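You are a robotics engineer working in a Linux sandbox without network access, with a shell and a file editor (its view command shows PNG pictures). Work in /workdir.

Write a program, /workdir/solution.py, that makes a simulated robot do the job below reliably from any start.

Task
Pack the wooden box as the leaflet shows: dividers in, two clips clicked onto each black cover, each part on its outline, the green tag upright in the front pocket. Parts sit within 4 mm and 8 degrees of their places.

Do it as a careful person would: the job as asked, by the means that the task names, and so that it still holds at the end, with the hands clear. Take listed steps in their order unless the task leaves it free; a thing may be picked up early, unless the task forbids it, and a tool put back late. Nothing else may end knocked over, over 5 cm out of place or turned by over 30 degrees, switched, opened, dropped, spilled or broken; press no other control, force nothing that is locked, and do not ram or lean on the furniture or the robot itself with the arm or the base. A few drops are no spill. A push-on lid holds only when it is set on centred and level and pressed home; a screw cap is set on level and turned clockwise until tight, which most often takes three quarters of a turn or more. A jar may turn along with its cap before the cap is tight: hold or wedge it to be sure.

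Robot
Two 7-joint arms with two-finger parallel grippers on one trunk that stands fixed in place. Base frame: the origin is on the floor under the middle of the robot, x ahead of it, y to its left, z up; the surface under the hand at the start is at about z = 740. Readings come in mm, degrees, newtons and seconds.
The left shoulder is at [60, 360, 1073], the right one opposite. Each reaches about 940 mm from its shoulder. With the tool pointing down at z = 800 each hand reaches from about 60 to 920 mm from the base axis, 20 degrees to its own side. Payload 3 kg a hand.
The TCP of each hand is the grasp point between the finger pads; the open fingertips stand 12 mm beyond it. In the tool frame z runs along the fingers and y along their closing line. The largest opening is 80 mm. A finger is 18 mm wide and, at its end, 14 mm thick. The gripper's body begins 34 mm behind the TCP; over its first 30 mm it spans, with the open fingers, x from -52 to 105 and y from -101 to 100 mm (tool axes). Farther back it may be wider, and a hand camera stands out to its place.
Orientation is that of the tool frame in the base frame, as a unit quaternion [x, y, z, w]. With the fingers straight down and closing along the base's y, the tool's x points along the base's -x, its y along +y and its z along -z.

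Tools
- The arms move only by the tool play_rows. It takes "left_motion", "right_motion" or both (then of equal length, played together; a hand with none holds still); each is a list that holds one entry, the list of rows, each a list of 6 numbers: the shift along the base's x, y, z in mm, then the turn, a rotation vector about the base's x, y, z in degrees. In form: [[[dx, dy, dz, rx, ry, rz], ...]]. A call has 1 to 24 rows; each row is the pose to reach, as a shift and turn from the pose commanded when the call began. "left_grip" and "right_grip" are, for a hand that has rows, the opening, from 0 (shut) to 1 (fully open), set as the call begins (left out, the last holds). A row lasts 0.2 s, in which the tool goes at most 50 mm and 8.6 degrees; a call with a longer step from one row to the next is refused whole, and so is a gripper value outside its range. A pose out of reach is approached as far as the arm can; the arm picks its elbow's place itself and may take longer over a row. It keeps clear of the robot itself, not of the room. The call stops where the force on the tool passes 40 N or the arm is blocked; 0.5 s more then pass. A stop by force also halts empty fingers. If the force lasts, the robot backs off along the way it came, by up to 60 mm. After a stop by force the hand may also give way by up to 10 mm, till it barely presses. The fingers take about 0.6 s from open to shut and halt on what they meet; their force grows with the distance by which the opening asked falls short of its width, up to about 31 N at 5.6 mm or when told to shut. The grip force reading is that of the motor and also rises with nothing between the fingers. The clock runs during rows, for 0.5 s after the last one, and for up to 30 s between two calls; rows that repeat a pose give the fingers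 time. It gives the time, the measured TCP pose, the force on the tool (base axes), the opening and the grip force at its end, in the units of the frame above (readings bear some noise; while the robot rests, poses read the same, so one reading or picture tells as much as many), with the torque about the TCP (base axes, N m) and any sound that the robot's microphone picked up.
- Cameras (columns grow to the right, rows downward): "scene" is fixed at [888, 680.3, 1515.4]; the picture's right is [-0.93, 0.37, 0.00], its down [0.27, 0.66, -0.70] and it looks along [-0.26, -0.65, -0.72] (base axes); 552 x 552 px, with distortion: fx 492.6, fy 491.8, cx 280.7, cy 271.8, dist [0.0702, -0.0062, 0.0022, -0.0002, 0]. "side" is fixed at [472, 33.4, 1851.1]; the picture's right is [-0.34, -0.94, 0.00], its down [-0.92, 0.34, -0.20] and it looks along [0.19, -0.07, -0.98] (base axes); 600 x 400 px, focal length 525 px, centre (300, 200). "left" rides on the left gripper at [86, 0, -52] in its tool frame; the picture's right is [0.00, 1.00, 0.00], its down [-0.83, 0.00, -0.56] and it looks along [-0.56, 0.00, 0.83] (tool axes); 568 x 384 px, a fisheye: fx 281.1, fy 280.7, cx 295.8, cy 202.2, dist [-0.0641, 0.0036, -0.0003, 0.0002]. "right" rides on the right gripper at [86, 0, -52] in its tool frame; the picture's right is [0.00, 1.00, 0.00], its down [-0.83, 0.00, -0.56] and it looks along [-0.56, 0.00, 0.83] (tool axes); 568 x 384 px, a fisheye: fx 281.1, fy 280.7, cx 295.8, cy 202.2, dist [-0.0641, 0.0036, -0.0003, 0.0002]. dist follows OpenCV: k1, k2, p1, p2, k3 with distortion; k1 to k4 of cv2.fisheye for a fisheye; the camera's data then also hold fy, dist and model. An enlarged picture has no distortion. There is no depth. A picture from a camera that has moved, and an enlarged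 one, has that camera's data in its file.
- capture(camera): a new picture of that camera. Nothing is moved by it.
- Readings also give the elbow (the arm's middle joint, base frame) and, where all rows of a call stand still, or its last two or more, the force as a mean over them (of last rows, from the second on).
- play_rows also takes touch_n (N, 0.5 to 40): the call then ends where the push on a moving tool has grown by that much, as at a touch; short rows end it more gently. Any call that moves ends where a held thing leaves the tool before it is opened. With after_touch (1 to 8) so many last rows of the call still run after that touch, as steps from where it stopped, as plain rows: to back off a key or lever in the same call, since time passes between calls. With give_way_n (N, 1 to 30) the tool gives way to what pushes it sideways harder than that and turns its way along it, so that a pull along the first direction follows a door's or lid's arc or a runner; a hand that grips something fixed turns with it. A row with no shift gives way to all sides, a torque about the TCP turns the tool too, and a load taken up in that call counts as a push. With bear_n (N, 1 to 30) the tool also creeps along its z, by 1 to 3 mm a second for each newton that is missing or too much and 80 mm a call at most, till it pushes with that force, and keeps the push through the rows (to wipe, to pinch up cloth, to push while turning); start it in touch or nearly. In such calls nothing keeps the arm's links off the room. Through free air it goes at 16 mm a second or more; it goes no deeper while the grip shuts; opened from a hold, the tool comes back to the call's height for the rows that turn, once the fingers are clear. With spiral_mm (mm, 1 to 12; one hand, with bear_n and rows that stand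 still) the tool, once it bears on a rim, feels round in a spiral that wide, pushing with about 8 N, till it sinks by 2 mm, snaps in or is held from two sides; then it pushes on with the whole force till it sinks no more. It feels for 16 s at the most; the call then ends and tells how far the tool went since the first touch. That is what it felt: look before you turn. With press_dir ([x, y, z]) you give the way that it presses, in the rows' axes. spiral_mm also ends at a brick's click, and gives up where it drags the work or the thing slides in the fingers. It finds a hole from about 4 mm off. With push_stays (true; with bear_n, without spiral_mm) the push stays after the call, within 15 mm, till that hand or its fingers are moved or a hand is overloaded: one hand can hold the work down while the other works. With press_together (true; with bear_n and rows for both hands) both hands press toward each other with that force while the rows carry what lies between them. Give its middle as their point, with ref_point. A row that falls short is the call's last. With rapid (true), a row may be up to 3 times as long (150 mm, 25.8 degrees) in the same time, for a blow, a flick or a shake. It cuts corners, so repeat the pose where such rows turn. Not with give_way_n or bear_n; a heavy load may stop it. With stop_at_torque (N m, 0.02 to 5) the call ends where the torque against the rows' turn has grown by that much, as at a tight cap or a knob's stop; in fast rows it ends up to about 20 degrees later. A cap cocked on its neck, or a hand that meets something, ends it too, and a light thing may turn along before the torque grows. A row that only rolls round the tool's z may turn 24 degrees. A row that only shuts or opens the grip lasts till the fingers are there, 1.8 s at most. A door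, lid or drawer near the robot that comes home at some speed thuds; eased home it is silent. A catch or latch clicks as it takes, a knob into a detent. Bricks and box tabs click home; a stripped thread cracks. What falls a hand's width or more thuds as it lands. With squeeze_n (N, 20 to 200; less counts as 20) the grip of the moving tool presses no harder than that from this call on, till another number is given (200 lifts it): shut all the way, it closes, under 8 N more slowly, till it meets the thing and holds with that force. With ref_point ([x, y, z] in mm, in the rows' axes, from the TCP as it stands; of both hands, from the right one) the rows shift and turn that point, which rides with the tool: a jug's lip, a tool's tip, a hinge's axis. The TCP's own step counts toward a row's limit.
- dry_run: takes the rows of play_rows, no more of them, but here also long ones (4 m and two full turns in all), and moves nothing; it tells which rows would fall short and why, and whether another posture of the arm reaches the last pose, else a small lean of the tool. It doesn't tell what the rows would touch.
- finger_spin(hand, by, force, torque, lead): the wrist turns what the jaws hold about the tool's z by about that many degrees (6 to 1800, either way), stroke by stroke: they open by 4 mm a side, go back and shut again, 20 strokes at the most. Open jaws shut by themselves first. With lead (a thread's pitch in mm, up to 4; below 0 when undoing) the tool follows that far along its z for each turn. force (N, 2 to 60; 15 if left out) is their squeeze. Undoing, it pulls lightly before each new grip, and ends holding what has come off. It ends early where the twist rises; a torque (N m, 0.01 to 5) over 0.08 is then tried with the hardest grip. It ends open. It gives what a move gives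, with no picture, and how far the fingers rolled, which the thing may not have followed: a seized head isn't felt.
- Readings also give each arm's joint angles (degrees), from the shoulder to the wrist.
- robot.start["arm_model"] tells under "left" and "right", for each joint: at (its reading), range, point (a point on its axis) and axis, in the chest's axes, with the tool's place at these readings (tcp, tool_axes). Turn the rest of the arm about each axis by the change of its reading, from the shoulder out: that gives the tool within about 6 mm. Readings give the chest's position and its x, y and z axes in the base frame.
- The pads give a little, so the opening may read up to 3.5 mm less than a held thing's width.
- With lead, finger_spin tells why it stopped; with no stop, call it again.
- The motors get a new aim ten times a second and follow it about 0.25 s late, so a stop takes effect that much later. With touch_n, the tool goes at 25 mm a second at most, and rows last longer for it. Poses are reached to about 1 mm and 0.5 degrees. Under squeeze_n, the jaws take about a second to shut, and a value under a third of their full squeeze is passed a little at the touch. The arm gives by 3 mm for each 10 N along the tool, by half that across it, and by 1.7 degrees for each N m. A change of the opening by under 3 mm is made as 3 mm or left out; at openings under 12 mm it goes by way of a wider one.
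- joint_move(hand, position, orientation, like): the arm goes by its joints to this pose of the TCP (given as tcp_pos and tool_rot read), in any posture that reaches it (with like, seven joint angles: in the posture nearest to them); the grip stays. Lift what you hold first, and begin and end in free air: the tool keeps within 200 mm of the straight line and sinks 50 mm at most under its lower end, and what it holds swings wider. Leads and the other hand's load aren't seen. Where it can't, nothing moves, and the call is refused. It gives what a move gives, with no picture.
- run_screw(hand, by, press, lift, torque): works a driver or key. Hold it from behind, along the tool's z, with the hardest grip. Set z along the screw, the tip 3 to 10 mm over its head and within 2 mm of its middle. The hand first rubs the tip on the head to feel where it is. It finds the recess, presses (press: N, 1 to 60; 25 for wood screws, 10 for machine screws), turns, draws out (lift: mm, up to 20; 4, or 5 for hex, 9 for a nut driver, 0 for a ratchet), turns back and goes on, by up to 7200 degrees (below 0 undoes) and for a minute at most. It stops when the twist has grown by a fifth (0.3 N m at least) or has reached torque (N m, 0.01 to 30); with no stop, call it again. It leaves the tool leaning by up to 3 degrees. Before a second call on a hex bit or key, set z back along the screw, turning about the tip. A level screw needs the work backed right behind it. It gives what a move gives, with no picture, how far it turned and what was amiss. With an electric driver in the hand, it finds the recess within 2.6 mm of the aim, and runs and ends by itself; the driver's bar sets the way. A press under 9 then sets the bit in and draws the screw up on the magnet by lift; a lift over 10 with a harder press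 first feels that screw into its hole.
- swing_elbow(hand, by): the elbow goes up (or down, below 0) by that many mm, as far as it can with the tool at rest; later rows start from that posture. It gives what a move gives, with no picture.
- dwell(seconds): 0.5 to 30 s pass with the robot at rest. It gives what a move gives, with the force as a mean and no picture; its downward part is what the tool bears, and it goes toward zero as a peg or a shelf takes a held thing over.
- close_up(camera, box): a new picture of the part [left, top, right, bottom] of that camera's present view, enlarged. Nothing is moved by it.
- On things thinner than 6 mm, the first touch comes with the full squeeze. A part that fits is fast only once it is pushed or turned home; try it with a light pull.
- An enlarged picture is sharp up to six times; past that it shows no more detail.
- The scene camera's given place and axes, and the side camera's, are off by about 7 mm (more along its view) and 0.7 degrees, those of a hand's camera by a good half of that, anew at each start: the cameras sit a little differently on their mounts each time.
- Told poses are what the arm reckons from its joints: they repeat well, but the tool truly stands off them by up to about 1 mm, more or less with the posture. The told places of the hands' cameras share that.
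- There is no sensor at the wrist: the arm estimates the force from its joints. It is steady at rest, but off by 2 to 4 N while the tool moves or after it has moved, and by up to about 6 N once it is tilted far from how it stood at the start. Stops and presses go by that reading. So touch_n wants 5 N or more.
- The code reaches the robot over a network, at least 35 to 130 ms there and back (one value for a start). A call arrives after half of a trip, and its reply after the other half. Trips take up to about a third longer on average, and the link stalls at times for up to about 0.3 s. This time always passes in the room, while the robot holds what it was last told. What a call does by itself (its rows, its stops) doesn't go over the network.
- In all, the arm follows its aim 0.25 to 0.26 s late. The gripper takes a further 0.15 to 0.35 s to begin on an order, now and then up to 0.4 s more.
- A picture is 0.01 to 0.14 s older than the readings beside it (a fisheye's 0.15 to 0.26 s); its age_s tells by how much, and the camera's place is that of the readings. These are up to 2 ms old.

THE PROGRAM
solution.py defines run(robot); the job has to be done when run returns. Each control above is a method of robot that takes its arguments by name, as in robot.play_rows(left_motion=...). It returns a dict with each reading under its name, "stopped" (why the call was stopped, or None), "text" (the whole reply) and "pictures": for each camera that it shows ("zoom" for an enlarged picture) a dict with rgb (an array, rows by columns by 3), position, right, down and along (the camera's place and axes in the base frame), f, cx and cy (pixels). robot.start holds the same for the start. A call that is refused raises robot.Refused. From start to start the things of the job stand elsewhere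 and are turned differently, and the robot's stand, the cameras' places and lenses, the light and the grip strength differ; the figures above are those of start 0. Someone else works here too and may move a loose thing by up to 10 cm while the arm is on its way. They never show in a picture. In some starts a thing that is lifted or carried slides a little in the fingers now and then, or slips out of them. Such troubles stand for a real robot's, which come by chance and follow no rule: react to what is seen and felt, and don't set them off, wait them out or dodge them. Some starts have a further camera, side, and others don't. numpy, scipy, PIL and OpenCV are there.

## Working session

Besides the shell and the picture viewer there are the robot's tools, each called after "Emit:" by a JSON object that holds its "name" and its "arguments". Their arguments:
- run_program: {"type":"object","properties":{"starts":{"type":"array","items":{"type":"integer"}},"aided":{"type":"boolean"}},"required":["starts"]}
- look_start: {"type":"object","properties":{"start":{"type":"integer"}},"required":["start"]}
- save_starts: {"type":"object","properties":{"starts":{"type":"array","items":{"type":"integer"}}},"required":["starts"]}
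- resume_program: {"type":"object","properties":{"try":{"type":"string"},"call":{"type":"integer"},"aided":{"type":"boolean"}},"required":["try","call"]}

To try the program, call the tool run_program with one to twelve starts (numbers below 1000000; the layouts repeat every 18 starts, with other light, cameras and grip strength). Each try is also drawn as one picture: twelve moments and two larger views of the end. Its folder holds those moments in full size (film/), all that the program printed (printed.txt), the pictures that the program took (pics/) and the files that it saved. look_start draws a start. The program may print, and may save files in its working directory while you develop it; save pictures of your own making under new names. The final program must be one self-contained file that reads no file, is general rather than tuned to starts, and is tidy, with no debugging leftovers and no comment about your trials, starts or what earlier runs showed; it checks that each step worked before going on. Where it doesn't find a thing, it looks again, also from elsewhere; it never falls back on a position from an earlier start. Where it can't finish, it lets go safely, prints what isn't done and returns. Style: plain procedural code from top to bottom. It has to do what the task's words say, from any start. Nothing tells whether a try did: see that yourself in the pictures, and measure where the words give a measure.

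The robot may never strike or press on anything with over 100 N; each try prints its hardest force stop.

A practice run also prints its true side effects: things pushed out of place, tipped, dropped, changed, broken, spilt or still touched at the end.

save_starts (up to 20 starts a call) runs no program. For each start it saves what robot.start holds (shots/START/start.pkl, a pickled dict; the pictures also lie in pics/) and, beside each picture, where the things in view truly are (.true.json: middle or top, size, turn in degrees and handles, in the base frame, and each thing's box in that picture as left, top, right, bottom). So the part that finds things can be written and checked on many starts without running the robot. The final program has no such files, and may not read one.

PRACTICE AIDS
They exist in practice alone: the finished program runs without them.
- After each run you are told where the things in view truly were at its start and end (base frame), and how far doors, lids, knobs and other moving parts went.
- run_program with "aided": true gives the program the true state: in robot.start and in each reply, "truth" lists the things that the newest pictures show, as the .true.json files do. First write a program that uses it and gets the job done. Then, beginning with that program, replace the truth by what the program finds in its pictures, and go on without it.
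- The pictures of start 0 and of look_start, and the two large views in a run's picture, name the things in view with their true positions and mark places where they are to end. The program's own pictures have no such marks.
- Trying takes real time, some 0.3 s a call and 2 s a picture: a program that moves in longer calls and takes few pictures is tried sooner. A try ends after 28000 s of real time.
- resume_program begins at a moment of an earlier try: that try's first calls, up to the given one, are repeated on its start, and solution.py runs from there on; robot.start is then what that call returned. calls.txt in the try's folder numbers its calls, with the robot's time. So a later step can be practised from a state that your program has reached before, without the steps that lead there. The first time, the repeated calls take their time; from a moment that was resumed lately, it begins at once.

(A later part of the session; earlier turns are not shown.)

```bash
cd /workdir; cat src/50_plan.py
```

```text
# ------------------------------------------------------------------ choosing how to hold a thing

def grip(tips, yaw, before, after, span, lean=0, sway=0, cost=0, hold=0, rest=UPRIGHT, slack=0):
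    """A way to hold a thing that rests as `rest`.

    It has the fingertips in the thing's frame, the tool's yaw, the openings before and after, the width
    that is held, and by how much the tool may lean about the closing line and sway across it."""
    return dict(tips=np.array(tips, float), yaw=yaw, before=before, after=after, span=span, lean=lean, sway=sway, cost=cost,
                hold=hold, rest=rest, slack=slack)


def flat_grips(places):
    return [grip((x, -0.5, 23), yaw, 58, 56, 46, rest=FLAT, cost=abs(x) / 10) for x in places for yaw in (0, 180)]


GRIPS = {
    "long": [grip((0, 0, 32), 0, 30, 20, 4, 16, 40)] + flat_grips((-133, -108, -82, -30, 30, 82, 108, 133)),
    "short": [grip((-30, 0, 32), 0, 30, 20, 4, 16, 40), grip((30, 0, 32), 0, 30, 20, 4, 16, 40, cost=8)] + flat_grips((-100, -76, -52, 0, 52, 76, 100)),
    "tag": [grip((0, 0, 49), 90, 76, 72, 60, 24, slack=-1), grip((0, 0, 46), 0, 26, 20, 4, 24, 30, cost=25)]
           + [grip((0, -0.5, 14), yaw, 74, 70, 60, rest=FLAT, slack=-1) for yaw in (-90, 90)]
           + [grip((0, -0.5, 32), yaw, 76, 74, 64, rest=FLAT, slack=-1, cost=10) for yaw in (0, 180)]
           + [grip(tips, yaw, 26, 20, 4, rest=rest) for tips, rest in (((-17, 0, 22), TAG_SIDE), ((0, 0, 13), UPTURNED)) for yaw in (0, 180)],
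    "cover": [grip((0, 0, 7), 90, 0, 0, 11.5, 8, 13, hold=20), grip((0, 0, 4), 90, 58, 54, 42, 38, 13, cost=20)],
    "cup": [grip((0, 0, 19.5), 90, 60, 46.5, 42, 38, 13), grip((0, 0, 22), 90, 0, 0, 8, 8, 13, hold=17, cost=45)]
           + [grip((0, 45, 18), yaw, 18, 14, 3.5, 38, 13, cost=40) for yaw in (0, 180)]
           + [grip((-4, y, 15), yaw, 46, 42, 30, 16, rest=CUP_SIDE, cost=10 - abs(y) / 4) for y in (-32, 0, 32) for yaw in (-90, 90)]
           + [grip((0, y, 14), 90, 60, 52, 39, rest=UPTURNED, slack=2) for y in (-25, 25)],
    "bezel": [grip((0, 0, 7), 0, 22, 14, 7.5, 16, 13), grip((0, 0, 4), 90, 60, 56, 43, 38, 13, cost=20)],
    "clip": [grip((0, 0, 9.5), 0, 28, 17, 12, 24)]
            + [grip((5.5, 0, -1), yaw, 32, 28, 18, rest=CLIP_SIDE, slack=1) for yaw in (0, 180)]
            + [grip((4, 0, 12), yaw, 31, 30, 19, rest=CLIP_SIDE, slack=5, cost=20) for yaw in range(0, 360, 20)]
            + [grip((0, 0, 4), 0, 28, 24, 16, rest=UPTURNED)],
}


def tool_on(way, pitch, roll=0):
    """The tool's pose in the frame of the thing that it holds."""
    lie = lying(way["rest"])[:3, :3]
    axes = lie.T @ tool_at([0, 0, 0], way["yaw"], pitch, roll)[:3, :3]
    return framed(way["tips"] + lie[2] * (5 + 6 * abs(np.sin(np.radians(pitch)))) - 7 * axes[:, 2], axes)


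def twins(kind, pose):
    """The poses in which a thing looks and fits the same."""
    return [pose @ pose_at([0, 0, 0], yaw) for yaw in np.arange(0, 360, 6 if kind == "clip" else 180)]


BODY = np.vstack([lattice((-24, -101, -35.5), (24, 101, -35.5), 6), lattice((-32, -101, -50), (32, 101, -50), 12),
                  lattice((-52, -28, -46), (-30, 28, -46), 7), lattice((70, -20, -42), (105, 20, -42), 7),
                  lattice((-55, -55, -110), (110, 55, -110), 22), lattice((-65, -65, -190), (65, 65, -190), 26)])


def finger_points(opening):
    profile = [(0, 12), (4, 12), (8, 12), (11, 12), (14.5, 12), (14.5, 3), (14.5, -6), (17.5, -10.5), (20.5, -15), (23.5, -19.5),
               (26.5, -24), (32, -29), (38, -33)]
    return np.array([(x, side * (opening / 2 + y), z) for y, z in profile for x in (-9, -4.5, 0, 4.5, 9) for side in (-1, 1)])


def block_of(kind, pose):
    """An upright block round a thing: its frame, half sizes and top."""
    frame, points = level_frame(kind, pose), placed(pose, np.vstack(pieces_of(kind)))
    return frame, np.abs(within(frame, points)[:, :2]).max(0), points[:, 2].max()


def blocks_at(pose, parts):
    """Upright blocks for parts, each a middle, half sizes and a top in the frame `pose`."""
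    return [(pose @ pose_at([*middle, 0]), np.array(half, float), pose[2, 3] + top) for middle, half, top in parts]


def box_walls():
    (inner_x, inner_y), (outer_x, outer_y) = BOX_INNER, BOX_OUTER
    parts = [(POCKET[:2], (34, 6), 33)]
    for side in (-1, 1):
        parts += [((side * (inner_x + outer_x) / 2, 0), ((outer_x - inner_x) / 2, outer_y), RIM),
                  ((0, side * (inner_y + outer_y) / 2), (outer_x, (outer_y - inner_y) / 2), RIM),
                  ((side * (outer_x + 6), 0), (7, 65), RIM - 8)]
    return blocks_at(S["box"], parts)


def obstacles(but=None):
    """Upright blocks for the box, the holders and every thing except one."""
    if S["box"] is None:
        return []
    blocks = box_walls() + blocks_at(S["box"], [((0, 0), BOX_OUTER, 0)])
    for slot, half in zip(S["rack"], (21, 30, 30)):
        cheeks = [((x, side * (half + 3) / 2), (9, (half - 3) / 2), RACK_BAR_TOP) for x in RACK_BARS for side in (-1, 1)]
        blocks += blocks_at(slot, [((0, 0), (90, half), 0)] + cheeks)
    for slot in S["stand"]:
        blocks += blocks_at(slot, [((0, 0), (34, 21), 0)] + [((0, y), (34, 4.5), RACK_BAR_TOP) for y in (-7.5, 7.5)])
    return blocks + [block_of(thing["kind"], thing["pose"]) for thing in S["things"] if but is None or (thing is not but and thing["on"] is not but)]


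def gap_to(points, blocks):
    """The least distance from points to the blocks."""
    gap = np.inf
    for pose, half, top in blocks:
        near = points[points[:, 2] < top + 30]
        if len(near):
            local = np.abs((near[:, :2] - pose[:2, 3]) @ pose[:2, :2]) - half
            gap = min(gap, np.maximum(local.max(1), near[:, 2] - top).min())
    return gap


def depth_in(kind, pose, blocks):
    """How far a thing at this pose stands clear of the table and the blocks; below 0 it would be in them."""
    points = placed(pose, np.vstack(pieces_of(kind)))
    return min(gap_to(points, blocks), points[:, 2].min() - TABLE)


def height_over(points, blocks, margin):
    """How far points could sink before one meets the table or a block that is wider by `margin`."""
    heights = [points[covers(pose, half + margin, points), 2].min(initial=np.inf) - top for pose, half, top in blocks]
    return min([points[:, 2].min() - TABLE] + heights)


def room_gap(points):
    return (points[:, 2] - TABLE - height_at(S["room"], points)).min()


def strain(hand, tool, opening, blocks, own):
    """How awkward a tool pose is; infinite if it is out of reach or the hand would touch something."""
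    reach, twist = reach_left(hand, tool), abs(angles(hand, tool)[0] - easy_yaw(hand, tool[:3, 3]))
    inward = 410 - np.linalg.norm((placed(tool, [0, 0, -207]) - S["shoulder"][hand])[:2])
    if reach < 3 or twist > 140 or inward > 90:
        return np.inf
    body, fingers = placed(tool, BODY), placed(tool, finger_points(opening))
    gap = min(gap_to(body, blocks + [own]), gap_to(fingers, blocks), room_gap(body) - 3, 25)
    return np.inf if gap < 1 or room_gap(fingers) < 0.5 else 40 / gap + 80 / reach + max(0, twist - 90) / 5 + max(0, inward) / 4


def easiest(hand, kind, pose, way, pitch, opening, blocks, rolls=(0,)):
    """The least awkward tool pose that holds a thing resting at `pose` in this way: cost, thing's pose, roll."""
    own, best, poses = block_of(kind, pose), (np.inf, None, 0), twins(kind, pose)
    for roll in rolls:
        on = tool_on(way, pitch, roll)
        for twin in poses:
            lean = 180 - tilt_of(twin @ on)
            cost = 1.5 * abs(roll) + max(0, lean - np.hypot(pitch, roll)) / 2
            if cost < best[0] and lean < 45:
                best = min(best, (cost + strain(hand, twin @ on, opening, blocks, own), twin, roll), key=lambda option: option[0])
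    return best


def holds_at(kind, pose, blocks, picking):
    """For each hand, grip and pitch that works at a pose, the easiest tool pose there."""
    found, trapped = {}, kind in PLATES and tilt_of(pose) > 70 and depth_in(kind, raised(pose, 4), blocks) < -2.5
    for hand in () if trapped else SIDE:
        for k, way in enumerate(GRIPS[kind]):
            rolls = [r for r in (0, -5, 5, -9, 9, -13, 13, -20, 20, -30, 30, -40, 40) if abs(r) <= way["sway"] * picking]
            for pitch in (p for p in (0, -8, 8, -16, 16, -24, 24, -31, 31, -38, 38) if abs(p) <= way["lean"]):
                option = easiest(hand, kind, pose, way, pitch, way["before" if picking else "after"], blocks, rolls)
                if np.isfinite(option[0]):
                    found[hand, k, pitch] = option
    return found


def base_cost(kind, key):
    return GRIPS[kind][key[1]]["cost"] + abs(key[2]) * (3 if kind == "clip" else 1)


def ranked(kind, holds):
    return sorted(holds, key=lambda key: base_cost(kind, key) + holds[key][0])


def resting_places(thing, rest, blocks):
    """Poses at which a thing can be set down for a new grip, the nearest to it and the box first."""
    kind, lie, middle = thing["kind"], resting(thing["kind"], rest), S["box"][1, 3]
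    in_holder = kind in PLATES and rest == UPRIGHT
    if in_holder:
        spots = [slot for slot in S["rack"] if not any(covers(slot, np.array([150, 10]), other["pose"][:3, 3])
                                                       for other in S["things"] if other is not thing and other["step"] is None)]
        if kind == "tag":
            spots = [slot @ pose_at([x, 0, 0]) for slot in spots for x in RACK_BARS] + S["stand"]
    else:
        yaws = range(0, 360, 30) if rest != UPRIGHT else [0] if kind == "clip" else range(0, 180, 30)
        spots = [pose_at([x, y, TABLE], yaw) @ lie for x, y in grid((360, middle - 400), (720, middle + 420), 40).reshape(-1, 2) for yaw in yaws]
    half = np.maximum(np.abs(placed(lie, corners_of(kind))[:, :2]).max(0) + 22, 60)
    around = within(lie, lattice((*-half, 5), (*half, 5), 10))
    for spot in sorted(spots, key=lambda spot: np.linalg.norm((spot - thing["pose"])[:2, 3]) + np.linalg.norm((spot - S["box"])[:2, 3])):
        points = placed(spot, around)
        if in_holder or (points[:, 0].min() > WORK_LOW[0] and room_gap(points) > 0 and gap_to(points, blocks) > 0):
            yield spot


def first_resting_place(thing, keys, onward, blocks):
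    """The nearest resting place that one of the holds `keys` gets to and one of `onward`, if any, takes it from."""
    kind = thing["kind"]

    def works(key, spot, opening):
        way = GRIPS[kind][key[1]]
        cost, twin, _ = easiest(key[0], kind, spot, way, key[2], way[opening], blocks)
        return twin if cost < 18 else None

    for spot in resting_places(thing, GRIPS[kind][keys[0][1]]["rest"], blocks):
        if not onward or any(works(key, spot, "before") is not None for key in onward):
            for key in keys:
                twin = works(key, spot, "after")
                if twin is not None:
                    return key, twin
    return None


def leaning_in(hand, lean):
    """The tool's poses at the meeting place as it leans toward the other hand with its camera outward or behind."""
    return tool_at(MEETING, -90 * SIDE[hand], lean), tool_at(MEETING, 0, 0, -SIDE[hand] * lean)


def meetings(kind, key):
    """The upright holds in which the other hand can take over a thing held as `key`, each with the poses of both tools."""
    hand, way, found = OTHER[key[0]], GRIPS[kind][key[1]], []
    giving, poses = finger_points(way["after"]), twins(kind, np.linalg.inv(tool_on(way, 0)))
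    takers = [(k, other) for k, other in enumerate(GRIPS[kind]) if other["rest"] == UPRIGHT and way["slack"] < 3]
    for (k, other), pitch, twin in itertools.product(takers, (0, 16), poses):
        relative = twin @ tool_on(other, pitch)
        lean, taking = tilt_of(relative) / 2, placed(relative, finger_points(other["before"]))
        for giver, taker in itertools.product(leaning_in(key[0], lean), leaning_in(hand, lean)):
            if np.allclose((giver @ relative)[:3, :3], taker[:3, :3], atol=0.03):
                giver = shifted(giver, -giver[:3, :3] @ relative[:3, 3] / 2)
                gap = min(cdist(np.vstack([BODY, giving]), placed(relative, BODY)).min(), cdist(BODY, taking).min())
                if gap > 14 and cdist(giving, taking).min() > 3.5:
                    found.append((other["cost"] + 2 * pitch - gap, (hand, k, pitch), giver, giver @ relative))
    return [meeting[1:] for meeting in sorted(found, key=lambda meeting: meeting[0])]


def plan_righting(thing, picks, blocks):
    """For a thing that lies: a handover that stands it up or else a place to lay it down where one can begin."""
    kind, keys = thing["kind"], ranked(thing["kind"], picks)
    rest, ends, handovers = GRIPS[kind][keys[0][1]]["rest"], {}, {}
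    for key in ((hand, k, 0) for hand in SIDE for k, way in enumerate(GRIPS[kind]) if way["rest"] == rest):
        for meeting in meetings(kind, key):
            if meeting[0] not in ends:
                ends[meeting[0]] = first_resting_place(thing, [meeting[0]], None, blocks)
            if ends[meeting[0]]:
                handovers.setdefault(key, dict(key=key, end=ends[meeting[0]][1], meeting=meeting, onward=60))
    ready = [handovers[key] for key in keys if key in handovers]
    relay = not ready and handovers and first_resting_place(thing, keys[:3], list(handovers), blocks)
    return [dict(key=relay[0], end=relay[1], onward=120)] if relay else ready[:1]


def plan(things, goal):
    """Choose a thing and how to carry it: straight to the goal, or else to a place where it can be taken anew."""
    kind, jobs = things[0]["kind"], []
    for thing in things:
        blocks = obstacles(but=thing)
        picks, puts = holds_at(kind, thing["pose"], blocks, True), holds_at(kind, goal, blocks, False)
        standing = {key: pick for key, pick in picks.items() if GRIPS[kind][key[1]]["rest"] == UPRIGHT}
        options = [dict(key=key, end=puts[key][1], direct=True, onward=puts[key][0]) for key in standing if key in puts]
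        if standing and puts and min((base_cost(kind, key) + picks[key][0] + puts[key][0] for key in picks if key in puts), default=np.inf) > 70:
            onward = ranked(kind, puts)[:3]
            relay = first_resting_place(thing, ranked(kind, standing)[:3], onward, blocks)
            if relay:
                options.append(dict(key=relay[0], end=relay[1], onward=40 + base_cost(kind, onward[0]) + puts[onward[0]][0]))
        if len(picks) > len(standing):
            options += plan_righting(thing, {key: pick for key, pick in picks.items() if key not in standing}, blocks)
        for option in options:
            key, (cost, start, roll) = option["key"], picks[option["key"]]
            jobs.append(dict(option, cost=base_cost(kind, key) + cost + option["onward"], thing=thing, hand=key[0], way=GRIPS[kind][key[1]],
                             pitch=key[2], start=start, roll=roll))
    return min(jobs, key=lambda job: job["cost"], default=None)


def plan_drag(thing):
    """For a thing that no grip gets at: the hand, the tool pose that presses on it and the shift that frees it."""
    kind, pose, blocks = thing["kind"], thing["pose"], obstacles(but=thing)
    if holds_at(kind, pose, blocks, True):
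        return None
    own = frame, half, top = block_of(kind, pose)
    reach, presses, drags = np.maximum(half - 12, 5), [], []
    for x, y in lattice((*-reach, 0), (*reach, 0), reach.max() / 2)[:, :2]:
        for hand, yaw, pitch in itertools.product(SIDE, range(0, 360, 15), (0, -15, 15, -30)):
            tool = frame @ tool_on(grip((x, y, top - frame[2, 3]), yaw, 0, 0, 0), pitch)
            presses.append((strain(hand, tool, 0, blocks, own) + abs(pitch) / 2 + 8 * np.hypot(*(x, y) / half), hand, tool))
    presses = sorted((press for press in presses if np.isfinite(press[0])), key=lambda press: press[0])[:60]
    room, step = min(depth_in(kind, raised(pose, 2), blocks), 0) - 1.5, max(6, SIZE[kind].max() / 16)
    for yaw in np.r_[yaw_of(S["box"]) + np.arange(0, 360, 22.5), yaw_of(frame) + np.arange(0, 360, 90)]:
        left = presses
        for length in step * np.arange(1, 21):
            shift = length * pose_at([0, 0, 0], yaw)[:3, 0]
            left = [press for press in left if np.isfinite(strain(press[1], shifted(press[2], shift), 0, blocks, own))]
            if not left or depth_in(kind, shifted(pose, shift + [0, 0, 2]), blocks) < room:
                break
            holds = holds_at(kind, shifted(pose, shift), blocks, True)
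            drags += [(base_cost(kind, key) + 3 * hold[0] + left[0][0] + 2 * length / step, *left[0][1:], shift) for key, hold in holds.items()]
            if any(hold[0] < 6 for hold in holds.values()):
                break
    return min(drags, key=lambda drag: drag[0])[1:] if drags else None
```

```bash
cd /workdir; sed -n 1,330p src/60_do.py
```

```text
# ------------------------------------------------------------------ getting about

def load_points(hand):
    """Points of the hand and of what it holds, in the tool's frame."""
    points, load = [BODY, finger_points(width(hand))], load_of(hand)
    if load:
        corners = corners_of(load["thing"]["kind"])
        points.append(placed(load["pose"], lattice(corners.min(0), corners.max(0), 8)))
    return np.vstack(points)


def clear_height(hand, poses, margin=12.0):
    """By how much the poses have to be raised for the hand and its load to pass over everything."""
    points = np.vstack([placed(pose, load_points(hand)) for pose in poses])
    return max(0.0, margin - room_gap(points), margin - height_over(points, obstacles(but=S["load"] and S["load"]["thing"]), margin))


def travel(hand, pose):
    """Go to a pose: up as far as needed, across and down."""
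    start = S["aim"][hand]
    level = max(start[2, 3], pose[2, 3])
    ends = [raised(end, level - end[2, 3]) for end in (start, pose)]
    lift = clear_height(hand, between(hand, *ends, 12) + ends)
    ends = [in_reach(hand, raised(end, lift)) for end in ends]
    poses = []
    for a, b, step in zip([start] + ends, ends + [pose], (20, 35, 20)):
        if np.abs(change_of(a, b)).max() > 0.01:
            poses += between(hand, a, b, step)
    return play(hand, poses + [pose])


def rest_pose(hand):
    return tool_at([470, SIDE[hand] * 440, TABLE + 300], 0, -10)


def straighten(hand):
    """Give an arm its first posture back if its elbow has wandered round."""
    if abs(S["read"][hand + "_joint angles"][2]) < 45 or S["load"]:
        return
    pose = shifted(rest_pose(hand), [50, -SIDE[hand] * 120, 0])
    travel(hand, in_reach(hand, raised(S["aim"][hand], (pose - S["aim"][hand])[2, 3])))
    note("straighten", hand, S["read"][hand + "_joint angles"])
    with contextlib.suppress(S["robot"].Refused):
        S["read"] = S["robot"].joint_move(hand=hand, position=pose[:3, 3].tolist(), like=S["posture"][hand],
                                          orientation=Rotation.from_matrix(pose[:3, :3]).as_quat().tolist())
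        S["aim"][hand] = tool_pose(hand)
    note("straightened", hand, S["read"][hand + "_joint angles"], S["read"]["stopped"])


def use(hand):
    """Get the other hand out of the way and this one ready."""
    other = OTHER[hand]
    straighten(other)
    if np.abs(change_of(S["aim"][other], rest_pose(other))).max() > 5:
        travel(other, rest_pose(other))
    straighten(hand)


def look_past(hand, at=None, span=None):
    """A picture in which what the hand holds counts as being in the way."""
    view, load = look(hand, at, span), load_of(hand)
    if load:
        corners = placed(load["pose"], corners_of(load["thing"]["kind"]))
        view["blocks"].append((corners.min(0) - 2, corners.max(0) + 2))
    return view


def look_from(hand, pose):
    travel(hand, in_reach(hand, pose))
    return look_past(hand)


def look_round(hand, p):
    """Pictures of the table round a point."""
    yaw = bearing(hand, p)
    return [look_from(hand, tool_at(placed(pose_at([p[0], p[1], TABLE], yaw), spot), yaw, pitch))
            for spot, pitch in (((-60, 70, 250), -15), ((-60, -70, 250), -15), ((70, 0, 250), -5))]


# ------------------------------------------------------------------ surveying the table

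def sweep(shift):
    """Pictures of the whole table from both hands."""
    views = []
    for hand in SIDE:
        use(hand)
        set_grip(hand, 80)
        spots = [(560, y, 300, -20) for y in (460, 290, 120)] + [(740, y, 260, 0) for y in (120, 290, 460)]
        views += [look_from(hand, tool_at([x + shift, SIDE[hand] * (y - shift), TABLE + z], 0, pitch)) for x, y, z, pitch in spots]
    return views


def box_views(hand, turns):
    """Enlarged pictures of the box from above, with the hand turned by each of `turns`."""
    middle, views = S["box"][:3, 3], []
    for by, height in turns:
        travel(hand, in_reach(hand, tool_at(middle + [0, 0, height], bearing(hand, middle) + by, -8)))
        views.append(view_of(hand, S["robot"].close_up(camera=hand, box=[126, 10, 466, 350])["pictures"]["zoom"]))
    return views


def learn_box(views):
    """Find the box, seat both hand cameras by its outlines and read which way round it stands."""
    S["box"] = rough_box(views, (300, -650), (1000, 650))
    for hand in ("right", "left"):
        use(hand)
        close = box_views(hand, [(0, 200), (-SIDE[hand] * 90, 170), (-SIDE[hand] * 45, 140), (SIDE[hand] * 45, 170)])
        if not calibrate(close + best_views([view for view in views if view["hand"] == hand], S["box"][:3, 3], 2)):
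            S["box"] = None
            return False
        note("calibrated", hand, change_of(S["told mount"][hand], S["mount"][hand]), S["box"][:3, 3], yaw_of(S["box"]))
    S["box"] = max((S["box"], S["box"] @ pose_at([0, 0, 0], 180)), key=lambda box: label_match(box, close))
    return True


def new_thing(kind, pose):
    """A loose thing: `step` is the one it is packed by, `on` the cover it is clicked onto, `sure` whether it was seen from all round."""
    return dict(kind=kind, pose=pose, step=None, on=None, sure=False)


def missing(kind):
    return COUNT[kind] - sum(thing["kind"] == kind for thing in S["things"])


def list_things(views):
    """List anew the loose things that the views show standing on the table or in the box."""
    S["things"] = packed(*COUNT)
    box, middle = (S["box"], np.array(BOX_OUTER) + 3), S["box"][:2, 3]
    for kind, inside in itertools.product(COUNT, (False, True)):
        if not missing(kind) or (inside and kind in PLATES):
            continue
        taken = [(thing["pose"], SIZE[thing["kind"]][:2] / 2 + (14 if thing["kind"] in PLATES and thing["step"] is None else 3)) for thing in S["things"]]
        if inside:
            found = [pose for pose in find(kind, views, middle - 190, middle + 190, TABLE + FLOOR, taken) if covers(*box, pose[:3, 3])]
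        else:
            found = find(kind, views, WORK_LOW, WORK_HIGH, TABLE + (RACK_FOOT if kind in PLATES else 0), taken + [box])
        for pose in found:
            if missing(kind) and not any(covers(other, half + SIZE[kind].min() / 2, pose[:3, 3]) for other, half in taken):
                S["things"].append(new_thing(kind, pose))
                taken.append((pose, SIZE[kind][:2] / 2 + 3))
    note("things", [(t["kind"], *np.rint([*t["pose"][:2, 3], yaw_of(t["pose"])]).astype(int).tolist()) for t in S["things"] if t["step"] is None])


def move_box(box):
    for thing in packed(*COUNT):
        thing["pose"] = box @ np.linalg.inv(S["box"]) @ thing["pose"]
    S["box"] = box


def fit_box(views, start, mm):
    """Correct the box's pose, which is within about `mm` of `start`; False if the views don't show it there."""
    box, quality, shown = align("box", start, views, [mm, mm, 0, 0, 0, mm / 4])
    note("box", change_of(S["box"], box)[[0, 1, 5]], quality, shown, pic=(views[-1], "box", box))
    if quality > 0.5 and shown > 0.1:
        move_box(box)
    return quality > 0.5 and shown > 0.1


def follow_box(views):
    """Find the box again where it may have been moved to."""
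    if fit_box(views, S["box"], 3.0):
        return True
    rough = rough_box(views, S["box"][:2, 3] - 330, S["box"][:2, 3] + 330)
    move_box(min(twins("box", rough), key=lambda box: abs(wrap(yaw_of(box) - yaw_of(S["box"])))))
    return fit_box(views, S["box"], 7.0) and fit_box(views, S["box"], 2.0)


def close_views(kind, p):
    """Enlarged pictures of a place from all round."""
    hand, views = nearer_hand(p), []
    use(hand)
    set_grip(hand, 80)
    for turn in (-115, -40, 40, 115):
        yaw = easy_yaw(hand, p) + turn
        spot = placed(pose_at([*p[:2], TABLE], yaw), [35, 0, 120 + SIZE[kind].max() / 3])
        travel(hand, in_reach(hand, tool_at(spot, yaw)))
        views.append(look(hand, p, 1.3 * SIZE[kind].max() + 50))
    return views


def search(thing, views, low, high):
    """Look closely at the likeliest places at which the views show a thing; True if it is found at one."""
    kind, places, best, found = thing["kind"], [], 0.42, None
    for _, rough in find_anyhow(thing, views, np.array(low), np.array(high)):
        p = middle_of(kind, rough)
        if best < 0.7 and len(places) < 3 and all(np.linalg.norm(p[:2] - other) > 25 for other in places):
            places.append(p[:2])
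            close = close_views(kind, p)
            for score, pose in find_anyhow(thing, close, p[:2] - 20, p[:2] + 20):
                if score > best:
                    best, found = score, pose
                    note("FOUND", kind, score, middle_of(kind, found), tilt_of(found), pic=(marked(kind, close[1]), kind, found))
    if found is not None:
        place(thing, found)
        thing["sure"] = True
    return found is not None


def survey():
    """Look over the table, from other places too if need be, till the box and all things are found."""
    for shift in (0, 45, -35):
        views = sweep(shift)
        S["grey"] = {hand: table_grey([view for view in views if view["hand"] == hand]) for hand in SIDE}
        if not (learn_box(views) if S["box"] is None else follow_box(best_views(views, S["box"][:3, 3] + [0, 0, RIM], 3))):
            continue
        S["room"] = map_room(views)
        list_things(views)
        if not packed(*COUNT):
            S["rack"] = max(S["rack"], [thing["pose"] for thing in S["things"] if thing["kind"] in DIVIDERS], key=len)
            S["stand"] = S["stand"] or [thing["pose"] for thing in S["things"] if thing["kind"] == "tag"]
        for kind in COUNT:
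            for _ in range(missing(kind)):
                thing = new_thing(kind, S["box"])
                if search(thing, views, WORK_LOW, WORK_HIGH):
                    S["things"].append(thing)
        if not any(map(missing, COUNT)):
            return
    if S["box"] is None:
        raise Stuck("the box was not found")


def look_again(hand, thing):
    """Look for a thing that isn't where it should be: near there first, then everywhere."""
    thing["step"], p = None, middle_of(thing["kind"], thing["pose"])
    use(hand)
    set_grip(hand, 80)
    views = look_round(hand, p)
    fit_box(views, S["box"], 3.0)
    if not search(thing, views, p[:2] - 190, p[:2] + 190):
        survey()


# ------------------------------------------------------------------ measuring from close by

def spread_for(kind, mm):
    return [mm, mm, 0, 0, 0, 0 if kind == "clip" else 50 * mm / SIZE[kind].max()]


def measure(hand, kind, pose, mm=3.0):
    """The pose of a thing that stands about at `pose`, from where the hand is; None if it isn't there."""
    view = look_past(hand, placed(pose, [0, 0, SIZE[kind][2] / 2]), 1.5 * SIZE[kind].max() + 25)
    found, quality, shown = align(kind, pose, [view], spread_for(kind, mm))
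    good = shown > 0.3 and (quality > 0.75 or (quality > (0.45 if kind in PLATES else 0.33) and right_colour(kind, found, [view])))
    note("measure", kind, change_of(pose, found)[[0, 1, 5]], quality, shown, good, pic=(view, kind, found))
    return found if good else None


def track_box(hand):
    """Correct the box's pose by a picture from where the hand is; False if the hand had to go and look for it."""
    if fit_box([look_past(hand)], S["box"], 2.0):
        return True
    if not follow_box(look_round(hand, S["box"][:3, 3])) and not follow_box(look_round(hand, S["box"][:3, 3] + [50, 0, 0])):
        raise Stuck("the box was not found again")
    return False


def in_hand(hand, roll):
    """Look whether the held thing has tipped or slid in the fingers. A divider shows only its edge there."""
    load = S["load"]
    kind = load["thing"]["kind"]
    if kind in DIVIDERS or load["way"]["rest"] != UPRIGHT:
        return
    view = look(hand, placed(tool_pose(hand) @ load["pose"], [0, 0, SIZE[kind][2] / 2]), 1.5 * SIZE[kind].max() + 25)
    expected, tip = view["tool"] @ load["pose"], 0.7 + abs(roll) / 2
    spreads = ([0.8, 0.7, 0.5, 0.5, 0, 0], [0.8, 0.7, 4, 0.5, 0, 0]) if kind == "clip" else ([0.1, 0.7, 0.1, tip, 0.1, 0.7], [1.5, 0.7, 5, tip, 4, 0.7])
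    still, slid = (align(kind, expected, [view], spread, view["tool"]) for spread in spreads)
    moved = np.linalg.norm(placed(slid[0], corners_of(kind)) - placed(still[0], corners_of(kind)), axis=1).max()
    pose, quality, _ = slid if slid[1] > max(0.5, still[1] + 0.1) and moved > 3.2 else still
    note("in hand", kind, change_of(load["pose"], np.linalg.inv(view["tool"]) @ pose), still[1], slid[1], moved, pic=(view, kind, pose))
    if quality > 0.4:
        load["pose"] = np.linalg.inv(view["tool"]) @ pose


def place(thing, pose):
    """Note a thing's new pose, and that of the clips on it."""
    for clip in S["things"]:
        if clip["on"] is thing:
            clip["pose"] = pose @ np.linalg.inv(thing["pose"]) @ clip["pose"]
    thing["pose"] = pose


# ------------------------------------------------------------------ taking and putting

def view_point(hand, kind, pose, on):
    """The tool pose from which a thing is measured for the grip `on`: for a plate, one that faces it."""
    if kind not in PLATES or abs(on[1, 1]) < 0.5 or tilt_of(pose) > 45:
        return raised(pose @ on, 60)
    above = placed(pose, [0, 0, SIZE[kind][2] + 30 + 0.38 * SIZE[kind][0]])
    middle = easy_yaw(hand, above)
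    return tool_at(above, middle + wrap(yaw_of(pose) + 90 - middle, 180))


def load_up(thing, key):
    """Count a thing as carried in the hold `key`."""
    way = GRIPS[thing["kind"]][key[1]]
    S["load"] = dict(thing=thing, key=key, hand=key[0], way=way, pose=np.linalg.inv(tool_on(way, key[2])))
    thing.update(step=None, on=None)


def unload():
    """Count the carried thing as lying where the hand has it."""
    load, S["load"] = S["load"], None
    place(load["thing"], tool_pose(load["hand"]) @ load["pose"])


def locate(job, on):
    """Go over a thing and, if it stands level, measure it from there; its pose, or None if it isn't there."""
    hand, thing = job["hand"], job["thing"]
    kind, pose, sure = thing["kind"], job["start"], thing["sure"]
    thing["sure"] = False
    for _ in range(3):
        travel(hand, in_reach(hand, view_point(hand, kind, pose, on)))
        found = measure(hand, kind, pose, 8.0 if kind in PLATES else 3.0) if tilt_of(pose) < 4 else None
        if found is None:
            return pose if sure else None
        moved, pose = np.linalg.norm((found - pose)[:3, 3]), found
        if moved < 2.5:
            break
    for slots in (S["rack"], S["stand"]) if kind in PLATES and not sure else ():
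        slots[:] = [pose if np.linalg.norm((slot - pose)[:3, 3] * [1, 1, 10]) < 15 else slot for slot in slots]
    return pose


def take(job):
    """Look at the thing, grip it and lift it; False if it wasn't there or the grip failed."""
    hand, way, thing = job["hand"], job["way"], job["thing"]
    kind, on = thing["kind"], tool_on(way, job["pitch"], job["roll"])
    use(hand)
    set_grip(hand, 80)
```

```bash
cd /workdir; sed -n 330,650p src/60_do.py; cat src/70_run.py
```

```text
    set_grip(hand, 80)
    pose = locate(job, on)
    if pose is None:
        return False
    place(thing, pose)
    set_grip(hand, way["before"])
    up = max((-(pose @ tool_on(way, 0, roll))[:3, 2] for roll in (0, job["roll"])), key=lambda up: up[2])
    height = ((placed(pose, corners_of(kind)) - placed(pose, way["tips"])) @ up).max() + 8
    over, deeper = shifted(pose @ on, height * up), 2.0 if kind in PLATES and way["rest"][0] else 0.0
    if kind in PLATES or up[2] < 0.99:
        travel(hand, raised(over, 20))
    move(hand, over, step=10, rest=1)
    if way["rest"] != UPRIGHT:
        settle(hand, over)
    short = lower(hand, shifted(pose @ on, -deeper * up)) - deeper
    if short < 2.5:
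        set_grip(hand, way["hold"])
    note("take", kind, hand, short, width(hand), push(hand))
    if short >= 2.5 or not holding(hand, way):
        set_grip(hand, way["before"])
        move(hand, in_reach(hand, shifted(S["aim"][hand], 60 * up)), step=10)
        return False
    load_up(thing, job["key"])
    move(hand, raised(S["aim"][hand], 25 if kind in PLATES else 12), step=5)
    return True


def drag(thing, hand, tool, shift):
    """Press on a thing with shut fingers and slide it along."""
    note("== drag", thing["kind"], hand, angles(hand, tool), tool[:3, 3], shift)
    use(hand)
    set_grip(hand, 0)
    travel(hand, raised(tool, 25))
    settle(hand, raised(tool, 15))
    depth = placed(tool, finger_points(0))[:, 2].min() - TABLE
    felt = lower(hand, raised(tool, -depth), 1.5) - depth
    note("felt", felt, depth, push(hand))
    if 1 - depth < felt < 4.5:
        move(hand, shifted(S["aim"][hand], shift), step=5, bear_n=5)
        place(thing, shifted(thing["pose"], shift))
    move(hand, in_reach(hand, raised(tool_pose(hand), 50)), step=8)


def lean_in(hand, tool):
    """Bring a hand upright to its own side of a meeting and lean it from there into the pose."""
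    travel(hand, tool_at([tool[0, 3], SIDE[hand] * 230, MEETING[2]], angles(hand, tool)[0]))
    move(hand, tool, step=20, rest=1)
    settle(hand, tool)


def hand_over(job):
    """Pass the held thing to the other hand; False if that didn't get hold of it."""
    giver, (key, giving, taking) = job["hand"], job["meeting"]
    hand, way = key[0], GRIPS[job["thing"]["kind"]][key[1]]
    lean_in(giver, giving)
    set_grip(hand, way["before"])
    lean_in(hand, taking @ pose_at([0, 0, -45]))
    lower(hand, taking)
    set_grip(hand, way["hold"])
    note("handover", change_of(tool_pose(hand), taking), width(hand), S["read"][hand + "_contact_force"])
    taken = holding(hand, way)
    if taken:
        load_up(job["thing"], key)
    free, opening = (giver, job["way"]["after"]) if taken else (hand, way["before"])
    set_grip(free, opening)
    move(free, S["aim"][free] @ pose_at([0, 0, -60]), step=6)
    use(OTHER[free])
    return taken


def let_go(hand):
    """Open the grip and draw the hand straight up."""
    opening = S["load"]["way"]["after"]
    unload()
    set_grip(hand, opening)
    move(hand, raised(S["aim"][hand], 22), step=5)
    move(hand, in_reach(hand, raised(S["aim"][hand], 45)), step=15, rest=1)


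def tool_for(pose):
    """The tool pose that brings the carried thing to `pose`."""
    return pose @ np.linalg.inv(S["load"]["pose"])


def next_offset(step):
    """A small shift for this attempt at a step: none at first, then to each side in turn."""
    S["attempts"][step] += 1
    return pose_at([*RETRIES[(S["attempts"][step] - 1) % len(RETRIES)], 0])


def press_clip(hand, seated):
    """Push the held clip down into its socket, keeping it on the socket's axis, till it clicks."""
    S["heard"], idle = "", push(hand)
    for _ in range(26):
        miss, force = (seated - tool_pose(hand))[:3, 3], push(hand) - idle
        note(" press", miss, force, S["heard"])
        if "snap" in S["heard"] or force > 30 or (force > 9 and miss[2] < -3.2) or miss[2] > 5:
            break
        move(hand, shifted(S["aim"][hand], [*(0.6 * miss[:2]), -0.9]))
    note("pressed", miss, force, S["heard"])
    for _ in range(8):
        if push(hand) - idle > 3:
            move(hand, shifted(S["aim"][hand], [*(0.6 * (seated - tool_pose(hand))[:2, 3]), 1.2]))
    return "snap" in S["heard"]


def cover_under(step):
    return min(packed("cover"), key=lambda cover: np.linalg.norm((cover["pose"] - S["box"] @ seat_of(step))[:3, 3]))


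def goal_of(step):
    """Where a step's thing has to go now: for a clip, the socket of the cover as that lies."""
    goal = S["box"] @ seat_of(step)
    if STEPS[step][0] != "clip":
        return goal
    sockets = [cover_under(step)["pose"] @ pose_at([0, y, SOCKET_FLOOR]) for y in SOCKETS]
    return min(sockets, key=lambda socket: np.linalg.norm((socket - goal)[:3, 3]))


def find_socket(hand, step):
    """The middle of a socket's floor, measured past the clip in the hand; None if it isn't seen."""
    cover = cover_under(step)
    found = measure(hand, "cover", cover["pose"], 2.0)
    if found is None:
        return None
    place(cover, found)
    socket = raised(goal_of(step), -SOCKET_FLOOR)
    view = look_past(hand, placed(socket, [0, 0, SOCKET_TOP]), 45)
    found, quality, shown = align("socket", socket, [view], [0.8, 0.8, 0, 0, 0, 0])
    note("socket", change_of(socket, found)[:2], quality, shown, pic=(view, "socket", found))
    return placed(found if quality > 0.4 else socket, [0, 0, SOCKET_FLOOR])


def put_clip(job):
    """Click the held clip into its socket; False if it is still in the hand."""
    hand, step, yaw = job["hand"], job["step"], yaw_of(job["end"])
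    for attempt in range(3):
        over = tool_for(pose_at(goal_of(step)[:3, 3] + [0, 0, RIM + 15], yaw))
        travel(hand, in_reach(hand, shifted(over, placed(pose_at([0, 0, 0], yaw), [45, 0, 10 * attempt]))))
        in_hand(hand, 0)
        socket = find_socket(hand, step) if track_box(hand) else None
        if socket is None:
            continue
        seated = tool_for(pose_at(socket, yaw) @ next_offset(step))
        if move(hand, raised(seated, RIM), rest=1) and lower(hand, raised(seated, 6.5), 3.0) < 2:
            settle(hand, raised(seated, 6.0))
            if press_clip(hand, seated):
                let_go(hand)
                job["thing"].update(on=cover_under(step), pose=goal_of(step))
                S["clicked"].add(step)
                return True
        move(hand, raised(seated, RIM), step=6)
    return False


def set_down(hand, end):
    """Lower the held thing till it stands at `end`, feeling for the slot with the tag; gives how far above that it stopped."""
    kind, short = S["load"]["thing"]["kind"], 0
    past = -0.3 if kind in PLATES else 0.3
    for aside in (0, 1.5, -1.5, 3, -3) if kind == "tag" and tilt_of(end) < 4 else (0,):
        tool = tool_for(end @ pose_at([0, aside, 0]))
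        if aside:
            move(hand, raised(S["aim"][hand], 6), step=6)
            move(hand, raised(tool, short + 5), step=3, rest=1)
        short = lower(hand, raised(tool, 3)) + 3
        if short < 4.5:
            short = lower(hand, raised(tool, -past), 1.0) - past
        note("put", kind, hand, short, push(hand), aside)
        if short < 4.5:
            break
    return short


def put_in_box(job):
    """Set the held thing on its place in the box; False if it is still in the hand."""
    hand, kind = job["hand"], job["thing"]["kind"]
    seat, near = np.linalg.inv(S["box"]) @ job["end"], np.linalg.norm((job["end"] - job["start"])[:3, 3]) < 12
    above = RIM + 15 - seat[2, 3]
    for attempt in range(3):
        height = 12
        if attempt or not near:
            travel(hand, in_reach(hand, raised(tool_for(S["box"] @ seat), above)))
            in_hand(hand, job["roll"])
            height = above - 9
            if not track_box(hand):
                continue
        end = S["box"] @ seat @ next_offset(job["step"])
        move(hand, raised(tool_for(end), height), step=10, rest=1)
        settle(hand, raised(tool_for(end), height))
        if set_down(hand, end) < (14 if kind in DIVIDERS else 2.8):
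            let_go(hand)
            place(job["thing"], end)
            return True
        move(hand, in_reach(hand, raised(tool_for(end), above + 30)), step=6)
        if kind in DIVIDERS:
            break
    return False


def put_aside(end, roll):
    """Set the held thing down at a resting place."""
    hand, thing = S["load"]["hand"], S["load"]["thing"]
    travel(hand, in_reach(hand, raised(tool_for(end), 60 if thing["kind"] in PLATES else 35)))
    in_hand(hand, roll)
    move(hand, raised(tool_for(end), 28), step=5, rest=1)
    settle(hand, raised(tool_for(end), 28))
    short = set_down(hand, end)
    let_go(hand)
    place(thing, end)
    return short < 4.5


def press_home(job):
    """Press on a divider with shut fingers; True if its top is felt where that of a seated one is."""
    hand, tips = job["hand"], job["way"]["tips"]
    top = raised(job["thing"]["pose"] @ tool_on(job["way"], job["pitch"]), SIZE["long"][2] - tips[2])
    set_grip(hand, 0)
    travel(hand, raised(top, 30))
    felt = lower(hand, raised(top, -5), 1.5) - 5
    note("felt", felt, push(hand))
    move(hand, raised(top, 40), step=8)
    return abs(felt) < 2.5


def in_place(kind, pose, step):
    """Whether a thing at this pose sits well at a step's place; a clip must also have clicked there."""
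    off = np.linalg.inv(goal_of(step)) @ pose
    note("CHECK", kind, off[:3, 3], wrap(yaw_of(off), 180))
    near = np.linalg.norm(off[:2, 3]) < dict(clip=6, tag=4).get(kind, 2.6) and abs(off[2, 3]) < 3 and tilt_of(off) < 8
    return near and (step in S["clicked"] if kind == "clip" else abs(wrap(yaw_of(off), 180)) < 4)


def check(hand, thing):
    """Look whether a packed thing sits at its place in the box; if not, it counts as loose again."""
    kind, yaw = thing["kind"], angles(hand, S["aim"][hand])[0]
    use(hand)
    set_grip(hand, 80)
    for turn, ahead, height in ((0, 35, 150), (0, 0, 130), (40, 20, 170)):
        yaw -= turn * np.sign(yaw - easy_yaw(hand, thing["pose"][:3, 3]))
        over = placed(pose_at(goal_of(thing["step"])[:3, 3] * [1, 1, 0], yaw), [ahead, 0, TABLE + height])
        travel(hand, in_reach(hand, tool_at(over, yaw)))
        found = measure(hand, kind, thing["pose"]) if track_box(hand) else None
        if found is not None:
            place(thing, found)
            if not in_place(kind, found, thing["step"]):
                thing.update(step=None, sure=True)
            return
    look_again(hand, thing)


def put_anywhere(roll):
    """Set the held thing down at the nearest resting place, or else where it was taken."""
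    thing = S["load"]["thing"]
    rest = first_resting_place(thing, [S["load"]["key"]], None, obstacles(but=thing))
    return put_aside(rest[1] if rest else thing["pose"], roll)


def carry(job):
    """Bring the thing just taken to the end of its way and check it there; False if it has to be looked for."""
    hand, thing, step = job["hand"], job["thing"], job["step"]
    kind, upright = thing["kind"], job["way"]["rest"] == UPRIGHT
    if "meeting" in job:
        return put_aside(job["end"], 0) if hand_over(job) else put_anywhere(0) and upright
    if "direct" not in job:
        return put_aside(job["end"], job["roll"]) and upright
    if not (put_clip(job) if kind == "clip" else put_in_box(job)):
        return put_anywhere(job["roll"])
    thing["step"] = step
    if kind in DIVIDERS:
        return press_home(job)
    check(hand, thing)
    if kind == "clip" and thing["step"] is not None and len(packed("clip")) % 2 == 0:
        check(hand, thing["on"])
    return True


def attempt(job):
    """Take a thing and carry it, and look for it if that goes wrong."""
    hand, thing = job["hand"], job["thing"]
    note("== job", thing["kind"], hand, job["key"][1], job["pitch"], job["roll"], job["start"][:2, 3], job["end"][:2, 3], "direct" in job, "meeting" in job, job["cost"])
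    try:
        if take(job) and carry(job):
            return
    except Lost:
        hand = S["load"]["hand"]
        unload()
        note("LOST", thing["kind"], thing["pose"][:3, 3])
        move(hand, in_reach(hand, raised(S["aim"][hand], 50)), step=10)
        if thing["kind"] in DIVIDERS and "direct" in job and np.linalg.norm((thing["pose"] - job["end"])[:2, 3]) < 5:
            place(thing, job["end"])
            if press_home(job):
                thing["step"] = job["step"]
                return
    look_again(hand, thing)


def pack(step):
    """Try once to bring a thing one stage nearer to its place for this step, first one that is in the way there; False if there is no way."""
    kind, goal = STEPS[step][0], goal_of(step)
    loose = [thing for thing in S["things"] if thing["kind"] == kind and thing["step"] is None]
    there = [thing for thing in loose if np.linalg.norm((thing["pose"] - goal)[:3, 3]) < 45]
    boxed = [thing for thing in loose if covers(S["box"], np.array(BOX_OUTER), middle_of(kind, thing["pose"]))]
    for thing in there:
        if thing["sure"] and kind not in DIVIDERS and in_place(kind, thing["pose"], step):
            thing.update(step=step, sure=False, on=cover_under(step) if kind == "clip" else None)
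            return True
    for things in (there, boxed, loose):
        job = plan(things, goal) if things else None
        if job:
            attempt(dict(job, step=step))
            return True
        for thing in things:
            way = plan_drag(thing)
            if way:
                drag(thing, *way)
                look_again(way[0], thing)
                return True
    return False


# ------------------------------------------------------------------ the job

def begin(robot):
    start = robot.start
    S.clear()
    S.update(robot=robot, read=start, heard="", box=None, things=[], rack=[], stand=[], load=None,
             attempts=[0] * len(STEPS), clicked=set(), room=np.zeros(grid(MAP_LOW, MAP_HIGH, MAP_PITCH).shape[:2]))
    S["aim"] = {hand: tool_pose(hand) for hand in SIDE}
    S["shoulder"] = {hand: np.array(start["arm_model"][hand]["point"][0]) + start["chest position"] for hand in SIDE}
    S["posture"] = {hand: start[hand + "_joint angles"] for hand in SIDE}
    S["lens"] = {hand: start["pictures"][hand] for hand in SIDE}
    S["told mount"] = {hand: np.linalg.inv(tool_pose(hand)) @ told_camera(S["lens"][hand]) for hand in SIDE}
    S["mount"] = dict(S["told mount"])


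def work():
    """Do the steps in their order, and at the end look once more at the parts on their outlines."""
    survey()
    blocked = []
    for _ in range(50):
        step = steps_left()[0]
        if not pack(step):
            if blocked.count(step) == 2:
                raise Stuck("no way was found to bring a " + STEPS[step][0])
            blocked.append(step)
            survey()
        for thing in [] if steps_left() else packed(*COLUMN):
            check(nearer_hand(S["box"][:3, 3]), thing)
        if not steps_left():
            return
    raise Stuck("too many attempts have failed")


def clear_away():
    """Set down what is still held and take both hands away from the box."""
    if S["load"]:
        try:
            put_anywhere(0)
        except Lost:
            unload()
    for hand in SIDE:
        use(hand)


def run(robot):
    begin(robot)
    for stage in (work, clear_away):
        try:
            stage()
        except (Stuck, robot.Refused) as reason:
            print("Stopped:", reason)
    print("Not packed: " + ", ".join(STEPS[step][0] for step in steps_left()) if steps_left() else "The box is packed.")
```

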